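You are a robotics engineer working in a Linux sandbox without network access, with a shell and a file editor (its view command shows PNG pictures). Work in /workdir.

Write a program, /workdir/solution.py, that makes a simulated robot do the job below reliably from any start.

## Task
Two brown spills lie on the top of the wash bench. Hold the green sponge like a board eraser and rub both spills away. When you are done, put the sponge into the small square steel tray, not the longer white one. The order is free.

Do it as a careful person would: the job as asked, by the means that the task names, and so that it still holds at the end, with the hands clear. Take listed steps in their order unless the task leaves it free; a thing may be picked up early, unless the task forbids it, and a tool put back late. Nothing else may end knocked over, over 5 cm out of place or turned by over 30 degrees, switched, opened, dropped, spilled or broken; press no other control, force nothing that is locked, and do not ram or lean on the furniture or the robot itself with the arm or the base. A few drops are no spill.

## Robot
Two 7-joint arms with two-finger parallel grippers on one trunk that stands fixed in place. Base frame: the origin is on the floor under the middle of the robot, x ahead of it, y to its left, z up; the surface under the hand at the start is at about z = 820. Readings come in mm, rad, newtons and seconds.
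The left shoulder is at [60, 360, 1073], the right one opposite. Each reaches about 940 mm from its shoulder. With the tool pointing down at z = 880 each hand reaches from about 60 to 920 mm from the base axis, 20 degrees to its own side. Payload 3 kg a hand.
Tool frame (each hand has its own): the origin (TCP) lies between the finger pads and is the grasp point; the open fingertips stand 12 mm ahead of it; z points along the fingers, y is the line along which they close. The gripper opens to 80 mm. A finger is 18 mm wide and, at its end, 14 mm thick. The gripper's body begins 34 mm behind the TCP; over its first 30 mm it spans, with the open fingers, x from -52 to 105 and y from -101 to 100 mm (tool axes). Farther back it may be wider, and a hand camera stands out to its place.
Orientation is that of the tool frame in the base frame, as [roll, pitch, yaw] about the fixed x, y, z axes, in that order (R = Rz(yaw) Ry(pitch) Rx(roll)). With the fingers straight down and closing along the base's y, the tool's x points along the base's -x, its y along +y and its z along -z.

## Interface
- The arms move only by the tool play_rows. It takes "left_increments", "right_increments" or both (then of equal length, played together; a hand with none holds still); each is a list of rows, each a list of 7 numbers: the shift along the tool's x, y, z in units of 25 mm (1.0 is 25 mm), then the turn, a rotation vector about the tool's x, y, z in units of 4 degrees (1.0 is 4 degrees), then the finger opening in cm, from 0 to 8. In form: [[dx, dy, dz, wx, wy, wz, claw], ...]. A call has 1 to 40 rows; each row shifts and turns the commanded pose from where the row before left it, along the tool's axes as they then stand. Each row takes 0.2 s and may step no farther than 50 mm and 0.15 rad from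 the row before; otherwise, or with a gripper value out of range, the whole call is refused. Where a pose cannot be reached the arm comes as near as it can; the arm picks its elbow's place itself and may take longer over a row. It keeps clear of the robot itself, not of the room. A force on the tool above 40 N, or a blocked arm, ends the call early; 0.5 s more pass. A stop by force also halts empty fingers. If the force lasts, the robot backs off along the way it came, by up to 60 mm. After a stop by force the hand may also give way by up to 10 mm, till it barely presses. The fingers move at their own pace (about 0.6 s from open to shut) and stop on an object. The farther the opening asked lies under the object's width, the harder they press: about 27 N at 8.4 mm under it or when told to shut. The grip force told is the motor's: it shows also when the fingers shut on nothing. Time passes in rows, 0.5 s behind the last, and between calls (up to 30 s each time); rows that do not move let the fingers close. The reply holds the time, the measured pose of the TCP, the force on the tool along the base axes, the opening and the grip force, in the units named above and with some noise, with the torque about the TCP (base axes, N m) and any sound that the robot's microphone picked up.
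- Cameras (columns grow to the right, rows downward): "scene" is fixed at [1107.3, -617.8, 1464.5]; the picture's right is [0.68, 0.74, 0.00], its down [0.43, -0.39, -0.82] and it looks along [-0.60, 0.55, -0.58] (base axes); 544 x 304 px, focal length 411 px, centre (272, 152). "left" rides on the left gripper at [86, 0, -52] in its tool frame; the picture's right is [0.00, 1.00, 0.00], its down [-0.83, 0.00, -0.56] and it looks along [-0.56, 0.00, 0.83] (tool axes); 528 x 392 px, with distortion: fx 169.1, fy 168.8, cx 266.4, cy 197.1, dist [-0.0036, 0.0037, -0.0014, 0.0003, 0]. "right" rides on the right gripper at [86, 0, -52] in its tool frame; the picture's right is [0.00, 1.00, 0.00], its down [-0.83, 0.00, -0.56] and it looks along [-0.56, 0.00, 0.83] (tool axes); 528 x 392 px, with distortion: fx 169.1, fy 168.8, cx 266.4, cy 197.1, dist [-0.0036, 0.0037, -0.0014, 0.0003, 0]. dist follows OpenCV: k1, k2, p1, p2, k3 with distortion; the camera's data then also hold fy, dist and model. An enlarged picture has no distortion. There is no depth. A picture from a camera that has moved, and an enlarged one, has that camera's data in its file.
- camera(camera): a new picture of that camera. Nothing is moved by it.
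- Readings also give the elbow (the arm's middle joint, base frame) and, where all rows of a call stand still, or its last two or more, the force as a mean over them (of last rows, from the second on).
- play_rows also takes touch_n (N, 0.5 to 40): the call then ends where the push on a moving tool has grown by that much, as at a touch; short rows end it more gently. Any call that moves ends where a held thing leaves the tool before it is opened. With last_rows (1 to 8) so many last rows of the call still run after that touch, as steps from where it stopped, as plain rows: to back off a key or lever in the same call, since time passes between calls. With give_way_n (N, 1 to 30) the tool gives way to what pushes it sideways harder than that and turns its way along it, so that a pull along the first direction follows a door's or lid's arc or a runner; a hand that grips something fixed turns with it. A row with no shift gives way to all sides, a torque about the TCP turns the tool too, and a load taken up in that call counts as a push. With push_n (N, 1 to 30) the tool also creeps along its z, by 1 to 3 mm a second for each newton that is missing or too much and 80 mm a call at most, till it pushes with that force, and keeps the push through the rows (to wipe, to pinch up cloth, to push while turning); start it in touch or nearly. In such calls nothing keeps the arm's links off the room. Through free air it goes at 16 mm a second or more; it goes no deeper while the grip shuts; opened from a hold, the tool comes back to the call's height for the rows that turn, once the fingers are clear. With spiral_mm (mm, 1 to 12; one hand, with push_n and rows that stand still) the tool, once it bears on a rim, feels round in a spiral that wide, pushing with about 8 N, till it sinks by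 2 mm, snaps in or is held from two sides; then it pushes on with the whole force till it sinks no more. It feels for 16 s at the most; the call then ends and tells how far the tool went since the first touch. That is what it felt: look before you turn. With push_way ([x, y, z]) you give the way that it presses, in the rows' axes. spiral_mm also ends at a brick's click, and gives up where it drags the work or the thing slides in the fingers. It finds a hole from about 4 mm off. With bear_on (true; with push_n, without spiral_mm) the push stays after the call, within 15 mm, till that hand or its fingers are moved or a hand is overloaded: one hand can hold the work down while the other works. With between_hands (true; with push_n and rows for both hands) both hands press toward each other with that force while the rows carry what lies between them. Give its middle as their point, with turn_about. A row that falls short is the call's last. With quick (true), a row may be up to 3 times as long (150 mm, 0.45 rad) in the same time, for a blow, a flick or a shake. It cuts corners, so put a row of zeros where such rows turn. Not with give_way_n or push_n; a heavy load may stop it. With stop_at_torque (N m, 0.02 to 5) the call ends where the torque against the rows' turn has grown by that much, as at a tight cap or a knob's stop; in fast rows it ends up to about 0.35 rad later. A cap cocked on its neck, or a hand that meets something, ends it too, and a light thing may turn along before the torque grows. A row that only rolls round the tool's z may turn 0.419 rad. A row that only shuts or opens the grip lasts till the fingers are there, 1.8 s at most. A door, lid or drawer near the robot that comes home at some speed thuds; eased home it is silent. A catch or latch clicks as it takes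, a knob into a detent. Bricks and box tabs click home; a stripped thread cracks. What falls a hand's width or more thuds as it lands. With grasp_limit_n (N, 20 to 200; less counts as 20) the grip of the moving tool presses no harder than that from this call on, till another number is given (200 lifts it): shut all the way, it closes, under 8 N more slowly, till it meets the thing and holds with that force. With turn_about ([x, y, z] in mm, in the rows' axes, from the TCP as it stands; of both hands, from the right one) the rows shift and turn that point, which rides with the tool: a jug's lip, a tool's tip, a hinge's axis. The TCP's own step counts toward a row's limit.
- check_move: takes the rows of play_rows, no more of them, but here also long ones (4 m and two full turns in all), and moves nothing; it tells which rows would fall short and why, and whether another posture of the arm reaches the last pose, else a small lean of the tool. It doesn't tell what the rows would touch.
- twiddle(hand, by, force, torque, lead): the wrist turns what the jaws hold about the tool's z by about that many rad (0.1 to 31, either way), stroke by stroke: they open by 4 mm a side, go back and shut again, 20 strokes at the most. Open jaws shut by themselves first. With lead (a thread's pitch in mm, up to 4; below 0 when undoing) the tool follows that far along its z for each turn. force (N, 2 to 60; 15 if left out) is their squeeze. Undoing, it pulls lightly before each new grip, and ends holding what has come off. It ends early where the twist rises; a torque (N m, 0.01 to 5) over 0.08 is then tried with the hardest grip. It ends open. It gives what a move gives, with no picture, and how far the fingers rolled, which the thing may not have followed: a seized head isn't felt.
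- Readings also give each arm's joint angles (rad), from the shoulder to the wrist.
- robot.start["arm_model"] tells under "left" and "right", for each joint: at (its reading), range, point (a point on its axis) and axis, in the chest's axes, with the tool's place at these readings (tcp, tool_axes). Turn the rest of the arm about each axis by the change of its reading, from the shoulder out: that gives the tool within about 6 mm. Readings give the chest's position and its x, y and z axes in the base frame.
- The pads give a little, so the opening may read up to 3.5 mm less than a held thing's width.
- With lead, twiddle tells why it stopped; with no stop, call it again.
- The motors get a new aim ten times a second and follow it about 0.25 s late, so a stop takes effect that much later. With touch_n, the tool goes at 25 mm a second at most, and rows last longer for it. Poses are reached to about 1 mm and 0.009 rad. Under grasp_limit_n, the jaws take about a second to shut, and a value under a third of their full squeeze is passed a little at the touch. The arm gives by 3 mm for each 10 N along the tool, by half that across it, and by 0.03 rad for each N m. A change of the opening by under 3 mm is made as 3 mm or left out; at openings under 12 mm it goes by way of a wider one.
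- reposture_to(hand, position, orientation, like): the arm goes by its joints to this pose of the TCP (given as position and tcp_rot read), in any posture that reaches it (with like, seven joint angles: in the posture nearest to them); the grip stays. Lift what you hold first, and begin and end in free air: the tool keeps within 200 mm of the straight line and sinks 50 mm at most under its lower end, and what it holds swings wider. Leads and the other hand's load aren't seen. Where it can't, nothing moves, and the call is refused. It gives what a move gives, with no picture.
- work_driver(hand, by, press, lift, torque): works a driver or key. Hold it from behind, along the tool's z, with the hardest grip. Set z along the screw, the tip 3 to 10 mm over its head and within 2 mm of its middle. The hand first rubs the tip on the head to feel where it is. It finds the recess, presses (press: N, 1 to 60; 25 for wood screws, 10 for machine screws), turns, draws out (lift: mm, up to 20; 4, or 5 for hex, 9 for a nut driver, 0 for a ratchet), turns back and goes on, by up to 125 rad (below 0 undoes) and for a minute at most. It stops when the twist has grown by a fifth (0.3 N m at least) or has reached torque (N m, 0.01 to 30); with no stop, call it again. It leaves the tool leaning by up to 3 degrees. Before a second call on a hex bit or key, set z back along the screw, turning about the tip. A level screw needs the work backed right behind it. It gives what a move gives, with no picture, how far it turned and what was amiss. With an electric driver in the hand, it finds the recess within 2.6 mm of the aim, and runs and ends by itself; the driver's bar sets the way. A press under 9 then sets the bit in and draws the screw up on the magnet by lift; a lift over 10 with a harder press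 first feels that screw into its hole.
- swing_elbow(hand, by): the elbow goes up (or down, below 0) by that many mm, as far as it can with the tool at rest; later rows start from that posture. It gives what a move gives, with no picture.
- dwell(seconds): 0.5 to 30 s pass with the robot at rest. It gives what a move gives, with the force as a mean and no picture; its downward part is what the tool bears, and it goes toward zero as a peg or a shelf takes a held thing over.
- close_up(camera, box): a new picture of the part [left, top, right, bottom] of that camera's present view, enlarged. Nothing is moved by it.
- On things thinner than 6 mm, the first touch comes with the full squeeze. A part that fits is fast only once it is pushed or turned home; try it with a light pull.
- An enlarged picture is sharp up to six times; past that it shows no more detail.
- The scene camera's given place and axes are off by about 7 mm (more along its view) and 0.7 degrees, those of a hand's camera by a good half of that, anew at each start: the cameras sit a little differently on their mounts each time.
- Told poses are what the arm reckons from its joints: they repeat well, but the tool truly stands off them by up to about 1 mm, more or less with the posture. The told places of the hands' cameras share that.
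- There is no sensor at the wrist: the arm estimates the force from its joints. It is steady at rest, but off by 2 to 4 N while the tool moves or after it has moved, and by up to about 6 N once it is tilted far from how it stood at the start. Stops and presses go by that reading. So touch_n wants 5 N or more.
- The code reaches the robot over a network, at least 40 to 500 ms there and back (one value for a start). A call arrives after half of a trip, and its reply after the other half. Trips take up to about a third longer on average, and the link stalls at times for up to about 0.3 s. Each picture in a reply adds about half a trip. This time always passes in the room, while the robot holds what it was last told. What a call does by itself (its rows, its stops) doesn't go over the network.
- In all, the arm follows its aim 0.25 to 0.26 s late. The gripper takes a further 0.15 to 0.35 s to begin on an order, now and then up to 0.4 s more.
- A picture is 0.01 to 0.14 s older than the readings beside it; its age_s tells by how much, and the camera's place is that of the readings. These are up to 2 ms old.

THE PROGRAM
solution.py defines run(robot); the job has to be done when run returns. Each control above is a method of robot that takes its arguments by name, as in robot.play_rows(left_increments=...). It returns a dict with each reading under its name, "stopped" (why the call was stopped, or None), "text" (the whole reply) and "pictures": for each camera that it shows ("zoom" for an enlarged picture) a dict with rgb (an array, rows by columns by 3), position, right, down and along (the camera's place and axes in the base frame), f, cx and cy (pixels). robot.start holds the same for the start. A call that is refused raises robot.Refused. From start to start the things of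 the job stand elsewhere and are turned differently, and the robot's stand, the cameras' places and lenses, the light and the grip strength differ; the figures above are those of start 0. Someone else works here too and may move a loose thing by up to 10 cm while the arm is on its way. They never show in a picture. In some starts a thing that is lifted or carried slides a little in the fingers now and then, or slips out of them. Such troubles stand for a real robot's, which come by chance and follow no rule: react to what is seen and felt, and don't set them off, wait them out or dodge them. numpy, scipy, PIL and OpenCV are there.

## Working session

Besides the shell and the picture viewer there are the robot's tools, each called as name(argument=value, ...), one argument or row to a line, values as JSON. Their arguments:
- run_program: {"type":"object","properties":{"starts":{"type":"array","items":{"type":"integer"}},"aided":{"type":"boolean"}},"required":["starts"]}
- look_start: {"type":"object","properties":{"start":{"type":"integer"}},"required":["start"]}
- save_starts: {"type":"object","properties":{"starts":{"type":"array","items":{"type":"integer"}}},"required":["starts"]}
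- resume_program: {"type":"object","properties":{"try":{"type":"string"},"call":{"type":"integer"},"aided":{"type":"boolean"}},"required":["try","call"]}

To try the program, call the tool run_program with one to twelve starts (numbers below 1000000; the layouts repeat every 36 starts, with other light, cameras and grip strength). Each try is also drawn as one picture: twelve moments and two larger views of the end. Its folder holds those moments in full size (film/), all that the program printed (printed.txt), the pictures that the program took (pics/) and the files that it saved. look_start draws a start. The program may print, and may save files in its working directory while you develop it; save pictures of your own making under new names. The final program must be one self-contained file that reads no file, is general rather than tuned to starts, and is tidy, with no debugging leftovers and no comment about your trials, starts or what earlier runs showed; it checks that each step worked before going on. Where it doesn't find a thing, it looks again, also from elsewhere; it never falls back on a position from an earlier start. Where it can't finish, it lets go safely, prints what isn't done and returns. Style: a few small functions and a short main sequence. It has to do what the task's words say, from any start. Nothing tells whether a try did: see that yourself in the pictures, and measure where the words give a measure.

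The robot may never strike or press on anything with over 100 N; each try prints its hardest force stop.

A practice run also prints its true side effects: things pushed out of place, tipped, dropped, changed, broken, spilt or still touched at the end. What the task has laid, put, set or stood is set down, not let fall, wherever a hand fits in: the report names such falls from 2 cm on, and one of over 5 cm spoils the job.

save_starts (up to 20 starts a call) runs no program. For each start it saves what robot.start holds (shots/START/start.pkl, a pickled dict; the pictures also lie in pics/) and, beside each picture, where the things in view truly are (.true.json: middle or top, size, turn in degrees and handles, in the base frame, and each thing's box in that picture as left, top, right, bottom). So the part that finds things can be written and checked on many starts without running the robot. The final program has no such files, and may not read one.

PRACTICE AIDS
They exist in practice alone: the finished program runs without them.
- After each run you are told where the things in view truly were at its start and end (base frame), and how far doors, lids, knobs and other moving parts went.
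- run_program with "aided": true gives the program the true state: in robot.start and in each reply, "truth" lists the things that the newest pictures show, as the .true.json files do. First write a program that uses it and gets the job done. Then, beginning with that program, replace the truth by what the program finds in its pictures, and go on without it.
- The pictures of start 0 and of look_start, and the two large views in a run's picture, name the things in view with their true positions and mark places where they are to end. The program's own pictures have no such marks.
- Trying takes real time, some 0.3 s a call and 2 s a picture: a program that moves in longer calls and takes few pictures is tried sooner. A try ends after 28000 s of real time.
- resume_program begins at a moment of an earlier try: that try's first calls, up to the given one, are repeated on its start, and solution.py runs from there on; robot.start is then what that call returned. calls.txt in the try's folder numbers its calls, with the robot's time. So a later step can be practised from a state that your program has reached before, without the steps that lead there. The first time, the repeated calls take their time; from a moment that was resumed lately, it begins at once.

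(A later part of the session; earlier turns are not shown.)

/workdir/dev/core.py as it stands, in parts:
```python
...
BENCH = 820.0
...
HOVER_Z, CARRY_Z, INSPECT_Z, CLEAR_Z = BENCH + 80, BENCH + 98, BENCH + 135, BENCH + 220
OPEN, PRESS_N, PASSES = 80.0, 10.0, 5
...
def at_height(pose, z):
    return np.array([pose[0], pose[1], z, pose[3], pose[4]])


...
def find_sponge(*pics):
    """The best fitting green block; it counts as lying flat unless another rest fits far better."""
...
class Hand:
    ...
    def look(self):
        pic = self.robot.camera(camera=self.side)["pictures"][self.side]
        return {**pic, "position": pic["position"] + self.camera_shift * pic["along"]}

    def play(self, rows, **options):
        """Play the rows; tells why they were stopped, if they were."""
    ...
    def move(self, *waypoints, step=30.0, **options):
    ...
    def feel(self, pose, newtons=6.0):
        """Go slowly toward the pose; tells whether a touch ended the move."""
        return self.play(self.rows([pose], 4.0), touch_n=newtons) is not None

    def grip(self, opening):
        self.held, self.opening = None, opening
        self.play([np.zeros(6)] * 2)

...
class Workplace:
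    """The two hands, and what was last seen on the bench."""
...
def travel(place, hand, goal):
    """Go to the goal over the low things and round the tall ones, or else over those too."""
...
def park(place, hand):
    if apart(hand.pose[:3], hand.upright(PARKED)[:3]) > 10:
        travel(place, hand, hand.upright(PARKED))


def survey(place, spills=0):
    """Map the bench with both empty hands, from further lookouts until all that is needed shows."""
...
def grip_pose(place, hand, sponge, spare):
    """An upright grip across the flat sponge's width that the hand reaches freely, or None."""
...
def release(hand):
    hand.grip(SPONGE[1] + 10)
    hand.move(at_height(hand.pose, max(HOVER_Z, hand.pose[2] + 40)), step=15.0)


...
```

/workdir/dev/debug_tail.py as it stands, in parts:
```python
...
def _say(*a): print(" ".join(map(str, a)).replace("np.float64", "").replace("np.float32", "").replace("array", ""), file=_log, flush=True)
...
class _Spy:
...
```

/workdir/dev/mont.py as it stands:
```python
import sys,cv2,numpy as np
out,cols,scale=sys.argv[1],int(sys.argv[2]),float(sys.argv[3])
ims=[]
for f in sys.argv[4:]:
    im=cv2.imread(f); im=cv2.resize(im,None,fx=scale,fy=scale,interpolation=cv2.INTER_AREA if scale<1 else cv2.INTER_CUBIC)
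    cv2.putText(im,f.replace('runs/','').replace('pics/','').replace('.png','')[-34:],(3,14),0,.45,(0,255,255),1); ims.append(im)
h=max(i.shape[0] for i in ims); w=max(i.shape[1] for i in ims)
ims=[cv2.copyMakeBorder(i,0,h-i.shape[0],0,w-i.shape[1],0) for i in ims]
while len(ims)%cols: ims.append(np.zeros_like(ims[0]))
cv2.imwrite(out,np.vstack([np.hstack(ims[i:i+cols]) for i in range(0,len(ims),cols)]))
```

```bash
cd /workdir; for s in 48 3; do cut -c1-200 runs/009_start$s/log.txt | sed -n '9,$p'; done
```

```text
=== claw 28 23
   6 l 16  t 13.6 [669.8, -61.6, 898.9] F [1.7, 0.8, 0.7] w 79.9 0.0   
   7 cam left [('S', [667.0, -65.0, 836.0], 852.0), ('T', [853.0, -432.0, 845.0], 53.0)]
       find_sponge -> (([667., -63.]), 47, 32.0, (0.6), (1.6))
   8 l 1  t 14.7 [667.5, -62.5, 900.3] F [-0.6, -0.5, 2.7] w 79.9 0.1   
   9 l 4  t 16.2 [667.5, -64.1, 843.4] F [0.7, -1.0, 0.0] w 79.9 0.0   
   10 l 2  t 18.7 [667.5, -64.2, 843.5] F [0.4, 0.3, 2.0] w 30.0 12.0 [([-0., -1., -6.])]  
   11 l 4  t 20.2 [667.4, -63.4, 917.5] F [1.8, 0.0, 1.4] w 29.7 10.9 [([ -0.,  -1., -10.])]  
   12 l 7  t 22.2 [599.4, -0.9, 918.8] F [0.7, 1.9, 2.4] w 29.7 11.4 [([ -0.,  -0., -10.])]  
   13 l 7  t 24.4 [600.0, 150.7, 918.1] F [0.0, 0.5, -0.1] w 29.7 11.3 [([  0.,  -1., -10.])]  
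   14 l 7  t 26.5 [600.6, -0.3, 918.4] F [1.0, 1.0, 1.5] w 29.7 11.0 [([ -1.,  -1., -10.])]  
   15 cam left [('S', [600.0, -1.0, 908.0], 927.0), ('T', [853.0, -432.0, 845.0], 53.0)]
   16 l 3  t 28.0 [560.8, -59.6, 917.9] F [0.3, 0.3, 1.1] w 29.7 11.6 [([ -1.,  -0., -10.])]  
   17 l 21 {'touch_n': 6.0} t 33.0 [560.9, -60.5, 842.3] F [-0.1, 1.1, 2.9] w 30.0 11.9 [([-1., -0., -5.])] stopped in row 21 (left hand): the force on the tool changed by as much as was asked; the  
   18 l 32 {'push_n': 10} t 40.0 [561.4, -60.0, 836.7] F [2.9, 0.0, 11.6] w 30.0 12.7 [([-0.,  0., -1.])]  
   19 l 32 {'push_n': 10} t 47.0 [559.6, -60.2, 835.6] F [5.3, 1.3, 11.7] w 30.0 12.2 [([0., 0., 0.])]  
   20 l 32 {'push_n': 15} t 51.9 [575.1, -62.7, 834.5] F [-1.3, 2.4, 6.8] w 30.0 11.9 [([-2., -0.,  2.])] stopped in row 21 (left hand): the force on the tool passed its limit at 46 N (the reading 
=== claw 28 23
   6 l 18  t 15.4 [572.2, 35.9, 899.7] F [-0.1, 0.7, 0.5] w 80.0 0.0   
   7 cam left [('S', [568.0, 33.0, 836.0], 852.0), ('T', [536.0, -430.0, 845.0], 111.0)]
       find_sponge -> (([565.,  35.]), 80, 32.0, (0.6), (2.8))
   8 l 1  t 17.1 [565.9, 34.8, 900.2] F [0.5, 0.0, -0.2] w 80.0 0.2   
   9 l 4  t 18.7 [564.4, 34.0, 842.8] F [-0.7, 1.3, 0.0] w 80.0 0.1   
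   10 l 2  t 21.1 [564.0, 34.3, 843.7] F [-0.2, -0.2, 1.4] w 31.4 10.9 [([ 0., -0., -7.])]  
   11 l 4  t 22.8 [565.2, 35.3, 917.4] F [-0.6, 0.6, -1.0] w 31.0 10.6 [([-0., -0., -9.])]  
   12 l 15  t 26.6 [599.8, -0.0, 917.0] F [-1.5, 0.5, 0.2] w 31.7 10.5 [([ 0.,  0., -9.])]  
   13 l 7  t 28.8 [599.5, 149.3, 918.1] F [-1.0, -0.3, 0.4] w 31.7 10.6 [([-0., -0., -9.])]  
   14 l 7  t 31.1 [599.7, 0.1, 917.2] F [-1.3, 1.0, -0.6] w 31.7 10.3 [([ 0., -0., -9.])]  
   15 cam left [('S', [600.0, 0.0, 909.0], 927.0), ('T', [536.0, -430.0, 845.0], 111.0)]
   16 l 3  t 33.1 [560.0, -59.9, 919.3] F [-0.6, 0.6, 0.2] w 31.7 9.8 [([ 0., -0., -9.])]  
   17 l 22 {'touch_n': 6.0} t 38.4 [560.4, -61.3, 842.1] F [-0.7, 0.1, 2.2] w 31.7 10.7 [([ 1.,  0., -5.])] stopped in row 22 (left hand): the force on the tool changed by as much as was asked; the  
   18 l 32 {'push_n': 10} t 45.6 [562.1, -59.0, 834.0] F [5.1, 1.2, 9.9] w 32.0 10.6 [([1., 0., 2.])]  
   19 l 32 {'push_n': 10} t 52.9 [560.3, -59.3, 832.3] F [5.7, 0.0, 10.6] w 32.0 10.9 [([2., 0., 4.])]  
   20 l 32 {'push_n': 15} t 54.1 [566.5, -60.1, 834.2] F [-3.0, -0.1, 5.0] w 31.7 10.7 [([-0.,  0.,  2.])] stopped in row 3 (left hand): the force on the tool passed its limit at 40 N (the readings 
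```

```bash
cd /workdir; cat > dev/exp1.py <<'E'

def run(robot):
    robot = _Spy(robot)
    place = Workplace(robot); hand = place.hands[0]
    survey(place); park(place, place.hands[1])
    for claw, hold, limit in ((20, 23, 200), (0, 23, 20), (0, 21, 20)):
      try:
        _say("=== claw", claw, hold, limit)
        sponge = place.sponge
        pose = grip_pose(place, hand, sponge, 0); hand.opening = OPEN
        travel(place, hand, at_height(pose, HOVER_Z))
        sponge = find_sponge(hand.look()); hand.camera_shift += sponge.camera_shift
        pose = at_height(grip_pose(place, hand, sponge, 0), BENCH + hold)
        hand.move(at_height(pose, HOVER_Z), pose, step=15)
        hand.opening = claw; hand.play([np.zeros(6)] * 2, grasp_limit_n=limit)
        hand.move(at_height(pose, CARRY_Z), step=20)
        a = np.array([600, 0, CARRY_Z, 0, 0.0]); b = np.array([600, 150, CARRY_Z, 0.8, 0.0])
        hand.move(a, b, a)
        a = np.array([560, -60, BENCH + hold, 0, 0.0])
        hand.move(at_height(a, CARRY_Z)); hand.feel(at_height(a, BENCH + 14))
        for n in (8, 10, 10):
            hand.move(*(at_height(a + [dx, dy, 0, 0, 0], hand.pose[2]) for dx, dy in ((90, 0), (90, 25), (0, 25), (0, 0), (90, 0), (0, 0))), step=13.0, push_n=n)
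        hand.move(at_height(hand.pose, CARRY_Z))
        hand.feel(at_height(hand.pose, BENCH + 14))
      except Setback as e: _say("!!", e)
      release(hand)
      hand.grip(OPEN); place.sponge = find_sponge(hand.look())
E
cat dev/core.py dev/debug_tail.py dev/exp1.py > solution.py
```

```text
(no output)
```

run_program(
  starts=[48,3,49,50],
  aided=true,
)

```text
start 48: the program ran to its end; ended at 171 s after 59 calls; force stops 0; side effects: none; picture: runs/010_start48/film.png
truly, at the start (base frame, mm): sponge middle [667.0, -65.0, 836.0]; drip tray middle [853.0, -432.0, 845.0], turned 53.0 degrees; ultrasonic bath start button middle [733.0, 520.0, 850.0], slid to -0.0 (shut 0.0, open 5.0); ultrasonic bath lid middle [839.0, 600.0, 1003.0], turned to -0.0 degrees (shut 0.0, open 100.0)
truly, at the end (base frame, mm): sponge middle [558.0, -61.0, 836.0]; drip tray middle [853.0, -432.0, 845.0], turned 53.0 degrees
truly, parts that move: ultrasonic bath start button slides from 0 (shut) to 5 (open) mm: -0 at the start, -0 to -0 on the way, -0 at the end; ultrasonic bath lid turns from 0 (shut) to 100 (open) degrees: -0 at the start, -0 to -0 on the way, -0 at the end

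start 3: the program ran to its end; ended at 182 s after 59 calls; force stops 0; side effects: none; picture: runs/010_start3/film.png
truly, at the start (base frame, mm): sponge middle [568.0, 33.0, 836.0]; drip tray middle [536.0, -430.0, 845.0], turned 111.0 degrees; smeared pump casing middle [800.0, -287.0, 904.0], turned 0.0 degrees; ultrasonic bath start button middle [683.0, 470.0, 850.0], slid to -0.0 (shut 0.0, open 5.0)
truly, at the end (base frame, mm): sponge middle [561.0, -61.0, 836.0]; drip tray middle [536.0, -430.0, 845.0], turned 111.0 degrees; smeared pump casing middle [800.0, -287.0, 904.0], turned 0.0 degrees; draining tray middle [920.0, 3.0, 840.0], turned -90.0 degrees
truly, parts that move: ultrasonic bath start button slides from 0 (shut) to 5 (open) mm: -0 at the start, -0 to -0 on the way, -0 at the end; ultrasonic bath lid turns from 0 (shut) to 100 (open) degrees: -0 at the start, -0 to -0 on the way, -0 at the end

start 49: the program ran to its end; ended at 175 s after 57 calls; force stops 1, the hardest at 52 N; side effects: none; picture: runs/010_start49/film.png
truly, at the start (base frame, mm): sponge middle [565.0, -94.0, 836.0]; drip tray middle [597.0, -573.0, 845.0], turned 53.0 degrees
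truly, at the end (base frame, mm): sponge middle [638.0, -62.0, 836.0]; drip tray middle [597.0, -573.0, 845.0], turned 53.0 degrees; draining tray middle [970.0, -115.0, 840.0], turned -90.0 degrees; smeared pump casing middle [850.0, -405.0, 904.0], turned 0.0 degrees
truly, parts that move: ultrasonic bath start button slides from 0 (shut) to 5 (open) mm: -0 at the start, -0 to -0 on the way, -0 at the end; ultrasonic bath lid turns from 0 (shut) to 100 (open) degrees: -0 at the start, -0 to -0 on the way, -0 at the end

start 50: the program ran to its end; ended at 171 s after 59 calls; force stops 0; side effects: none; picture: runs/010_start50/film.png
truly, at the start (base frame, mm): sponge middle [564.0, -188.0, 836.0]; drip tray middle [551.0, -363.0, 845.0], turned 49.0 degrees; ultrasonic bath start button middle [683.0, 570.0, 850.0], slid to -0.0 (shut 0.0, open 5.0); smeared pump casing middle [800.0, -260.0, 904.0], turned 0.0 degrees
truly, at the end (base frame, mm): sponge middle [557.0, -62.0, 836.0]; drip tray middle [551.0, -363.0, 845.0], turned 49.0 degrees; smeared pump casing middle [800.0, -260.0, 904.0], turned 0.0 degrees; draining tray middle [920.0, 30.0, 840.0], turned -90.0 degrees
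truly, parts that move: ultrasonic bath start button slides from 0 (shut) to 5 (open) mm: -0 at the start, -0 to -0 on the way, -0 at the end
```

```bash
cd /workdir; for s in 48 3 49 50; do echo START $s; grep -v "cam \|find_\|w 7\|w 8" runs/010_start$s/log.txt | sed 's/stopped in row.*changed.*//; s/ t [0-9.]* \[[-0-9.]*, [-0-9.]*,/ z/' | cut -c1-130 | sed -n '2,$p'; done
```

```text
START 48
=== claw 20 23 200
   9 l 2 {'grasp_limit_n': 200} z 844.3] F [0.9, -0.5, 2.7] w 23.8 17.5 [([-1., -1., -7.])]  
   10 l 4  z 917.3] F [0.1, -0.2, 1.1] w 23.8 17.4 [([ -0.,  -1., -11.])]  
   11 l 21  z 917.9] F [1.8, 0.6, 0.6] w 23.8 17.0 [([ -1.,  -1., -12.])]  
   12 l 3  z 917.3] F [1.6, 0.6, 1.5] w 23.8 16.6 [([ -1.,  -1., -11.])]  
   13 l 21 {'touch_n': 6.0} z 843.0] F [0.5, -0.5, 5.2] w 24.0 18.4 [([-1., -1., -6.])] 
   14 l 32 {'push_n': 8} z 840.0] F [2.3, 0.3, 8.3] w 24.0 19.4 [([-1., -0., -4.])]  
   15 l 32 {'push_n': 10} z 838.5] F [5.0, 0.6, 7.0] w 24.0 19.0 [([-0., -1., -2.])]  
   16 l 32 {'push_n': 10} z 838.5] F [4.4, 2.0, 8.8] w 24.0 18.8 [([-0., -0., -2.])]  
   17 l 3  z 912.8] F [-0.8, -0.2, -0.5] w 23.8 17.2 [([ -1.,  -1., -10.])]  
   18 l 1  z 918.8] F [1.0, 0.4, 0.5] w 23.8 17.4 [([ -2.,  -0., -11.])]  
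   19 l 22 {'touch_n': 6.0} z 844.6] F [0.8, 1.0, 2.9] w 23.8 17.8 [([-1., -0., -8.])] 
=== claw 0 23 20
   27 l 2 {'grasp_limit_n': 20} z 844.3] F [2.1, -1.0, 3.4] w 26.7 14.7 [([-0., -1., -7.])]  
   28 l 4  z 916.9] F [0.3, -0.1, -0.1] w 23.5 17.8 [([ -1.,  -1., -10.])]  
   29 l 17  z 918.2] F [1.1, 1.3, 1.2] w 23.5 17.2 [([  0.,   0., -10.])]  
   30 l 3  z 918.2] F [0.5, 2.0, -0.1] w 23.5 17.2 [([ -0.,   0., -10.])]  
   31 l 22 {'touch_n': 6.0} z 843.8] F [1.1, -1.6, 3.8] w 23.8 18.0 [([-1., -1., -7.])] 
   32 l 32 {'push_n': 8} z 839.8] F [5.1, -1.3, 9.1] w 24.0 18.7 [([ 1., -0., -4.])]  
   33 l 32 {'push_n': 10} z 838.1] F [3.7, 1.6, 11.5] w 24.0 18.4 [([ 0., -0., -2.])]  
   34 l 32 {'push_n': 10} z 837.8] F [5.8, -0.7, 9.2] w 24.0 18.3 [([ 0.,  0., -2.])]  
   35 l 3  z 913.9] F [1.7, 0.8, 1.4] w 23.5 17.3 [([-1., -0., -9.])]  
   36 l 1  z 917.7] F [0.6, 0.0, 0.7] w 23.5 17.7 [([ -1.,  -0., -10.])]  
   37 l 21 {'touch_n': 6.0} z 844.4] F [0.1, 0.2, 2.9] w 23.8 17.3 [([-1., -0., -7.])] 
=== claw 0 21 20
   45 l 2 {'grasp_limit_n': 20} z 841.2] F [1.2, -0.2, 2.9] w 26.7 13.3 [([-1., -1., -4.])]  
   46 l 4  z 918.3] F [-0.6, 2.5, 0.9] w 24.3 16.9 [([-2., -1., -6.])]  
   47 l 17  z 917.7] F [1.1, -2.1, 2.0] w 24.3 16.6 [([-2., -1., -6.])]  
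   48 l 3  z 917.6] F [0.2, 1.8, 1.4] w 24.3 17.0 [([-2.,  0., -6.])]  
   49 l 21 {'touch_n': 6.0} z 840.1] F [-0.3, -1.1, 2.0] w 24.6 17.3 [([-1., -0., -3.])] 
   50 l 32 {'push_n': 8} z 838.2] F [0.3, -0.8, 6.1] w 24.6 17.2 [([-1.,  0., -2.])]  
   51 l 32 {'push_n': 10} z 837.0] F [4.1, 0.4, 10.0] w 24.6 17.5 [([-1., -1., -1.])]  
   52 l 32 {'push_n': 10} z 836.7] F [3.8, 0.5, 9.4] w 24.6 17.3 [([-0., -0., -1.])]  
   53 l 3  z 912.7] F [0.9, 0.6, 1.1] w 24.3 16.5 [([-1., -1., -5.])]  
   54 l 1  z 918.5] F [-0.5, -0.9, 0.4] w 24.3 17.1 [([-2.,  0., -6.])]  
   55 l 22 {'touch_n': 6.0} z 840.2] F [0.3, 0.2, 2.3] w 24.6 16.7 [([-2., -0., -3.])] 
   56 l 2  z 840.2] F [-0.6, -0.1, 2.1] w 69.7 0.1   
   57 l 4  z 899.9] F [1.7, 0.0, 2.0] w 69.7 0.0   
START 3
=== claw 20 23 200
   9 l 2 {'grasp_limit_n': 200} z 843.8] F [-0.1, 0.6, 2.5] w 25.3 16.4 [([ 0., -1., -7.])]  
   10 l 4  z 917.9] F [0.4, 0.2, -1.0] w 25.9 14.8 [([  0.,  -0., -10.])]  
   11 l 29  z 917.3] F [-0.9, 1.5, 0.1] w 25.9 14.1 [([  0.,  -0., -10.])]  
   12 l 3  z 918.5] F [0.2, 0.8, -0.6] w 25.9 14.8 [([ -0.,   0., -10.])]  
   13 l 22 {'touch_n': 6.0} z 843.7] F [0.9, 0.4, 1.7] w 25.9 14.6 [([ 0., -1., -7.])] 
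   14 l 32 {'push_n': 8} z 839.2] F [3.6, 2.4, 7.4] w 26.2 15.9 [([ 1.,  0., -3.])]  
   15 l 32 {'push_n': 10} z 836.5] F [3.8, -0.5, 9.3] w 26.2 15.7 [([ 1., -0., -0.])]  
   16 l 32 {'push_n': 10} z 835.5] F [4.6, 0.4, 10.0] w 26.2 15.3 [([1., 0., 0.])]  
   17 l 3  z 912.6] F [-0.6, -0.1, -2.1] w 25.9 14.8 [([ 1., -0., -7.])]  
   18 l 1  z 918.4] F [-1.2, 0.5, 0.0] w 25.9 15.0 [([ 0.,  0., -8.])]  
   19 l 22 {'touch_n': 6.0} z 841.4] F [-0.3, 0.6, 1.1] w 25.9 15.4 [([ 0., -0., -4.])] 
=== claw 0 23 20
   27 l 2 {'grasp_limit_n': 20} z 843.8] F [-0.6, 0.6, 3.8] w 26.9 14.5 [([ 1.,  0., -7.])]  
   28 l 4  z 917.7] F [-0.9, 1.3, 0.0] w 25.0 16.1 [([  1.,   0., -10.])]  
   29 l 17  z 917.7] F [0.4, 1.9, 0.9] w 25.0 15.3 [([  1.,  -1., -11.])]  
   30 l 3  z 917.1] F [-0.6, 0.1, -0.5] w 25.0 16.5 [([  1.,  -0., -10.])]  
   31 l 21 {'touch_n': 6.0} z 844.4] F [0.4, -0.4, 1.3] w 25.0 15.9 [([ 0.,  0., -7.])] 
   32 l 32 {'push_n': 8} z 839.1] F [3.3, 1.5, 6.9] w 25.3 17.5 [([ 2., -0., -3.])]  
   33 l 32 {'push_n': 10} z 837.7] F [4.8, 0.5, 9.1] w 25.3 17.0 [([ 2., -0., -2.])]  
   34 l 32 {'push_n': 10} z 837.8] F [4.3, -0.5, 11.0] w 25.3 17.3 [([ 3., -1., -2.])]  
   35 l 3  z 912.2] F [-0.4, 0.9, -0.4] w 25.0 16.8 [([ 1.,  0., -9.])]  
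   36 l 1  z 917.4] F [-1.1, 1.8, -1.2] w 25.0 15.9 [([  1.,  -0., -10.])]  
   37 l 21 {'touch_n': 6.0} z 845.0] F [-0.1, -1.1, 2.0] w 25.0 17.0 [([ 1., -1., -8.])] 
=== claw 0 21 20
   45 l 2 {'grasp_limit_n': 20} z 841.1] F [-0.7, 1.1, 1.3] w 25.9 15.8 [([ 1.,  0., -4.])]  
   46 l 4  z 917.9] F [-0.1, 0.5, -1.1] w 25.0 16.3 [([ 1.,  0., -6.])]  
   47 l 17  z 917.1] F [-1.0, 1.2, 0.2] w 25.0 16.3 [([ 1., -0., -5.])]  
   48 l 3  z 918.2] F [0.0, 2.0, -0.1] w 25.0 16.1 [([ 1.,  0., -5.])]  
   49 l 22 {'touch_n': 6.0} z 839.6] F [0.1, 0.5, 2.5] w 25.0 16.7 [([ 0., -0., -3.])] 
   50 l 32 {'push_n': 8} z 837.4] F [3.6, 0.3, 7.4] w 25.0 16.5 [([ 2., -0., -1.])]  
   51 l 32 {'push_n': 10} z 835.8] F [5.0, 1.2, 10.1] w 25.0 17.0 [([ 2., -1.,  0.])]  
   52 l 32 {'push_n': 10} z 835.1] F [4.5, 0.2, 9.9] w 25.0 16.8 [([2., 0., 1.])]  
   53 l 3  z 911.8] F [-1.2, 0.6, -1.7] w 25.0 16.6 [([ 1.,  0., -4.])]  
   54 l 1  z 918.6] F [-0.5, 0.6, -0.7] w 25.0 16.1 [([ 1.,  0., -5.])]  
   55 l 22 {'touch_n': 6.0} z 838.9] F [-1.6, 1.3, 2.5] w 25.0 16.1 [([ 1.,  0., -2.])] 
START 49
=== claw 20 23 200
   9 l 2 {'grasp_limit_n': 200} z 844.2] F [-1.1, -1.7, 2.0] w 24.4 17.5 [([-0., -1., -7.])]  
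   10 l 4  z 917.4] F [-1.0, -2.1, -0.9] w 24.2 16.9 [([ -0.,  -1., -10.])]  
   11 l 27  z 918.1] F [-0.2, -0.2, 0.6] w 24.0 17.1 [([  2.,   0., -11.])]  
   12 l 3  z 918.5] F [0.3, -1.4, -0.2] w 24.0 16.6 [([  1.,   1., -12.])]  
   13 l 22 {'touch_n': 6.0} z 844.6] F [-0.6, -1.2, 2.4] w 24.4 17.1 [([ 1.,  0., -8.])] 
   14 l 32 {'push_n': 8} z 840.0] F [2.3, -1.2, 7.5] w 24.4 18.1 [([ 2.,  0., -4.])]  
   15 l 32 {'push_n': 10} z 839.0] F [5.0, -0.9, 8.9] w 24.4 18.5 [([ 3.,  1., -3.])]  
   16 l 32 {'push_n': 10} z 838.4] F [4.6, -0.8, 9.9] w 24.4 18.5 [([ 3.,  1., -2.])]  
   17 l 3  z 913.0] F [-0.6, -1.3, -0.1] w 24.2 16.8 [([  1.,  -0., -10.])]  
   18 l 1  z 916.9] F [-1.1, -1.3, 0.3] w 24.2 17.5 [([  1.,   1., -10.])]  
   19 l 21 {'touch_n': 6.0} z 843.3] F [-0.2, -0.8, 2.9] w 24.4 17.4 [([ 2.,  0., -6.])] 
=== claw 0 23 20
   27 l 2 {'grasp_limit_n': 20} z 843.2] F [-0.9, -0.9, 1.4] w 27.8 14.1 [([ 2.,  0., -6.])]  
   28 l 4  z 918.1] F [0.2, -1.2, 0.1] w 24.4 17.6 [([ 2.,  0., -8.])]  
   29 l 17  z 917.9] F [-1.2, -0.9, 0.1] w 24.0 17.3 [([ 1.,  1., -9.])]  
   30 l 3  z 917.9] F [-0.2, -0.6, 0.2] w 24.0 17.3 [([ 2.,  1., -9.])]  
   31 l 21 {'touch_n': 6.0} z 842.7] F [-0.4, 0.1, 2.5] w 24.0 17.4 [([ 1.,  1., -6.])] 
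   32 l 32 {'push_n': 8} z 839.3] F [3.3, -0.1, 6.6] w 24.2 18.1 [([ 2.,  0., -3.])]  
   33 l 32 {'push_n': 10} z 838.4] F [4.1, -2.1, 8.4] w 24.2 18.4 [([ 3.,  0., -2.])]  
   34 l 32 {'push_n': 10} z 838.1] F [3.9, -1.0, 9.5] w 24.4 17.9 [([ 3.,  0., -2.])]  
   35 l 3  z 912.3] F [-1.3, -1.0, -0.1] w 24.0 17.6 [([ 2.,  0., -7.])]  
   36 l 1  z 918.0] F [0.1, -0.5, -0.6] w 24.0 17.2 [([ 1.,  1., -8.])]  
   37 l 22 {'touch_n': 6.0} z 842.7] F [0.6, -0.7, 1.8] w 24.0 17.5 [([ 2.,  0., -6.])] 
   38 l 2  z 842.3] F [-1.2, -1.2, -0.6] w 69.6 0.0   
   39 l 4  z 899.8] F [-1.1, -1.6, 0.2] w 69.6 0.0   
=== claw 0 21 20
   45 l 2 {'grasp_limit_n': 20} z 841.3] F [-0.2, -0.9, 1.4] w 27.6 13.1 [([ 3.,  0., -4.])]  
   46 l 4  z 917.5] F [-0.9, -0.6, -0.4] w 24.0 16.7 [([ 3.,  1., -6.])]  
   47 l 17  z 918.3] F [-2.0, -1.1, -0.1] w 24.0 16.7 [([ 3.,  0., -5.])]  
   48 l 3  z 918.0] F [-1.6, -0.5, -0.6] w 24.0 17.2 [([ 2.,  0., -5.])]  
   49 l 22 {'touch_n': 6.0} z 839.8] F [-1.2, -0.5, 0.6] w 24.2 17.3 [([ 2.,  0., -3.])] 
   50 l 32 {'push_n': 8} z 837.6] F [3.5, -0.7, 8.5] w 24.2 17.8 [([ 3.,  0., -2.])]  
   51 l 32 {'push_n': 10} z 834.3] F [3.5, -1.2, 9.9] w 24.4 18.4 [([4., 1., 2.])]  
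   52 l 32 {'push_n': 10} z 835.1] F [-1.8, -1.0, 4.1] w 23.6 18.1 [([1., 1., 2.])] stopped in row 26 (left hand): the force on th
!! stopped in row 26 (left hand): the force on the tool passed its limit at 52 N (the readings are from after the stop); the comma
START 50
=== claw 20 23 200
   9 l 2 {'grasp_limit_n': 200} z 844.4] F [0.7, -0.1, 3.3] w 24.5 17.1 [([-2., -0., -7.])]  
   10 l 4  z 917.2] F [1.0, -0.2, -0.7] w 24.3 16.7 [([ -2.,  -1., -11.])]  
   11 l 21  z 918.2] F [0.0, -0.3, -0.5] w 24.1 16.2 [([ -2.,  -1., -12.])]  
   12 l 3  z 918.2] F [1.1, 0.2, 1.3] w 24.1 16.4 [([ -1.,  -1., -12.])]  
   13 l 22 {'touch_n': 6.0} z 844.2] F [1.1, -0.9, 2.7] w 24.5 17.1 [([-2., -1., -7.])] 
   14 l 32 {'push_n': 8} z 840.1] F [4.6, -0.1, 7.9] w 24.5 17.7 [([-0., -1., -4.])]  
   15 l 32 {'push_n': 10} z 838.5] F [5.3, 0.3, 9.8] w 24.7 17.5 [([-0., -1., -2.])]  
   16 l 32 {'push_n': 10} z 838.4] F [5.6, 0.4, 10.1] w 24.7 17.9 [([-1., -1., -2.])]  
   17 l 3  z 912.4] F [0.9, -0.6, -0.1] w 24.3 16.8 [([ -2.,  -0., -10.])]  
   18 l 1  z 918.2] F [0.4, 0.3, -0.5] w 24.1 16.8 [([ -2.,  -0., -11.])]  
   19 l 22 {'touch_n': 6.0} z 845.5] F [0.7, -0.8, 3.0] w 24.3 16.7 [([-2., -0., -8.])] 
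   20 l 2  z 844.2] F [0.2, -0.7, 1.6] w 69.7 0.0   
   21 l 4  z 900.3] F [1.0, -0.5, -0.2] w 69.7 0.1   
=== claw 0 23 20
   27 l 2 {'grasp_limit_n': 20} z 843.2] F [1.2, -0.8, 1.4] w 26.8 14.5 [([-1., -1., -6.])]  
   28 l 4  z 917.7] F [0.0, -1.0, -0.3] w 26.4 14.8 [([-2., -1., -9.])]  
   29 l 17  z 918.2] F [1.6, 0.0, 0.2] w 26.4 14.2 [([-2., -1., -9.])]  
   30 l 3  z 918.1] F [0.5, -0.4, -0.5] w 26.4 14.1 [([-1., -1., -9.])]  
   31 l 22 {'touch_n': 6.0} z 843.5] F [1.5, -0.2, 1.7] w 26.6 14.4 [([-1., -1., -6.])] 
   32 l 32 {'push_n': 8} z 839.0] F [4.1, 0.1, 6.5] w 26.8 14.9 [([-0., -0., -3.])]  
   33 l 32 {'push_n': 10} z 837.3] F [5.0, 0.2, 9.0] w 26.8 14.9 [([-1., -0., -1.])]  
   34 l 32 {'push_n': 10} z 835.8] F [5.1, 0.2, 8.5] w 26.8 15.3 [([-1., -1.,  0.])]  
   35 l 3  z 913.4] F [1.1, 0.4, 0.2] w 26.6 14.6 [([-1., -1., -6.])]  
   36 l 1  z 917.6] F [0.8, 0.1, 0.0] w 26.4 14.1 [([-2., -1., -8.])]  
   37 l 21 {'touch_n': 6.0} z 839.4] F [0.6, -0.2, 2.1] w 26.8 15.1 [([-2., -0., -3.])] 
=== claw 0 21 20
   45 l 2 {'grasp_limit_n': 20} z 840.8] F [0.9, 0.2, 1.8] w 26.4 14.6 [([-2., -1., -4.])]  
   46 l 4  z 917.6] F [0.7, 0.0, -0.4] w 26.4 14.9 [([-2., -1., -5.])]  
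   47 l 17  z 917.6] F [0.6, 1.0, 0.5] w 26.4 14.0 [([-1., -1., -5.])]  
   48 l 3  z 918.7] F [0.8, -0.3, 0.4] w 26.4 14.4 [([-1., -1., -4.])]  
   49 l 22 {'touch_n': 6.0} z 839.0] F [1.0, -0.7, 1.8] w 26.6 14.3 [([-2., -1., -2.])] 
   50 l 32 {'push_n': 8} z 836.6] F [4.3, -0.8, 7.6] w 26.4 14.1 [([-1., -1., -1.])]  
   51 l 32 {'push_n': 10} z 834.7] F [4.7, 0.0, 10.7] w 26.6 14.6 [([-1., -1.,  1.])]  
   52 l 32 {'push_n': 10} z 833.4] F [5.7, -0.3, 10.8] w 26.6 14.8 [([-1., -2.,  3.])]  
   53 l 3  z 912.6] F [1.4, 0.2, 0.2] w 26.4 14.7 [([-2., -2., -2.])]  
   54 l 1  z 918.0] F [1.3, 0.2, -0.3] w 26.4 14.0 [([-1., -1., -2.])]  
   55 l 22 {'touch_n': 6.0} z 835.9] F [0.5, 0.3, 4.1] w 26.6 15.1 [([-1., -1.,  0.])]  
   56 l 2  z 834.2] F [0.8, 0.1, 0.0] w 69.9 0.1   
   57 l 5  z 900.5] F [1.0, -0.5, -0.3] w 69.9 0.0   
```

```bash
cd /workdir; for s in 48 49 50 53; do echo START $s; grep "find_stain\|^rub" runs/008_start$s/log.txt | tr -d '\n' | sed 's/  */ /g'; echo; done; grep -B3 -A8 rearrange runs/008_start52/log.txt | cut -c1-150 | head -30; python3 dev/mont.py dev/m.png 2 1 runs/008_start53/pics/110_right.png runs/008_start53/pics/113_right.png
```

```text
START 48
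 find_stain -> (607, 1.011, ([720., 74.]))rub find_stain -> (0, 0.023, ([720., 74.]))
START 49
 find_stain -> (1374, 1.332, ([696., 198.]))rub find_stain -> (55, 0.047, ([696., 198.]))rub find_stain -> (0, 0.027, ([696., 198.])) find_stain -> (1306, 1.287, ([716., 22.]))rub find_stain -> (0, 0.014, ([716., 22.]))
START 50
 find_stain -> (1418, 1.264, ([646., 304.]))rub find_stain -> (0, 0.038, ([646., 304.])) find_stain -> (1390, 1.359, ([668., 126.]))rub find_stain -> (0, 0.025, ([668., 126.]))
START 53
 find_stain -> (1465, 1.363, ([650., 247.]))rub find_stain -> (0, 0.022, ([650., 247.])) find_stain -> (1439, 1.441, ([671., 67.]))rub find_stain -> (0, 0.015, ([671., 67.]))
   8 cam right [('S', [824.0, 68.0, 836.0], 852.0), ('T', [613.0, -442.0, 845.0], 15.0)]
       find_sponge -> (([824.,  69.]), 88, 32.0, (1.1))
       find_tray -> (([ 615., -439.]), 15, (1.29))
rearrange
   9 r 8  t 16.0 [449.9, -400.2, 1180.2] F [-0.8, 0.7, -0.2] w 79.9  
   10 l 2  t 17.9 [589.3, 264.7, 1180.8] F [1.3, -1.3, -0.1] w 0.0  
   11 l 14  t 21.5 [823.2, 69.4, 900.4] F [1.4, 0.6, -0.4] w 0.0  
   12 l 13 {'touch_n': 6.0} t 25.0 [823.1, 69.4, 862.1] F [0.6, 0.7, 2.3] w 0.0 stopped in row 13 (left hand): the force on the tool changed by as muc
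   13 l 20  t 29.6 [670.7, -53.1, 861.0] F [1.7, 2.2, 3.9] w 0.0  
   14 l 2  t 30.7 [669.1, -54.2, 897.1] F [0.3, 1.0, -2.0] w 0.0  
   15 l 1  t 31.6 [671.0, -53.0, 900.1] F [0.5, 0.6, -1.3] w 0.0  
survey
```

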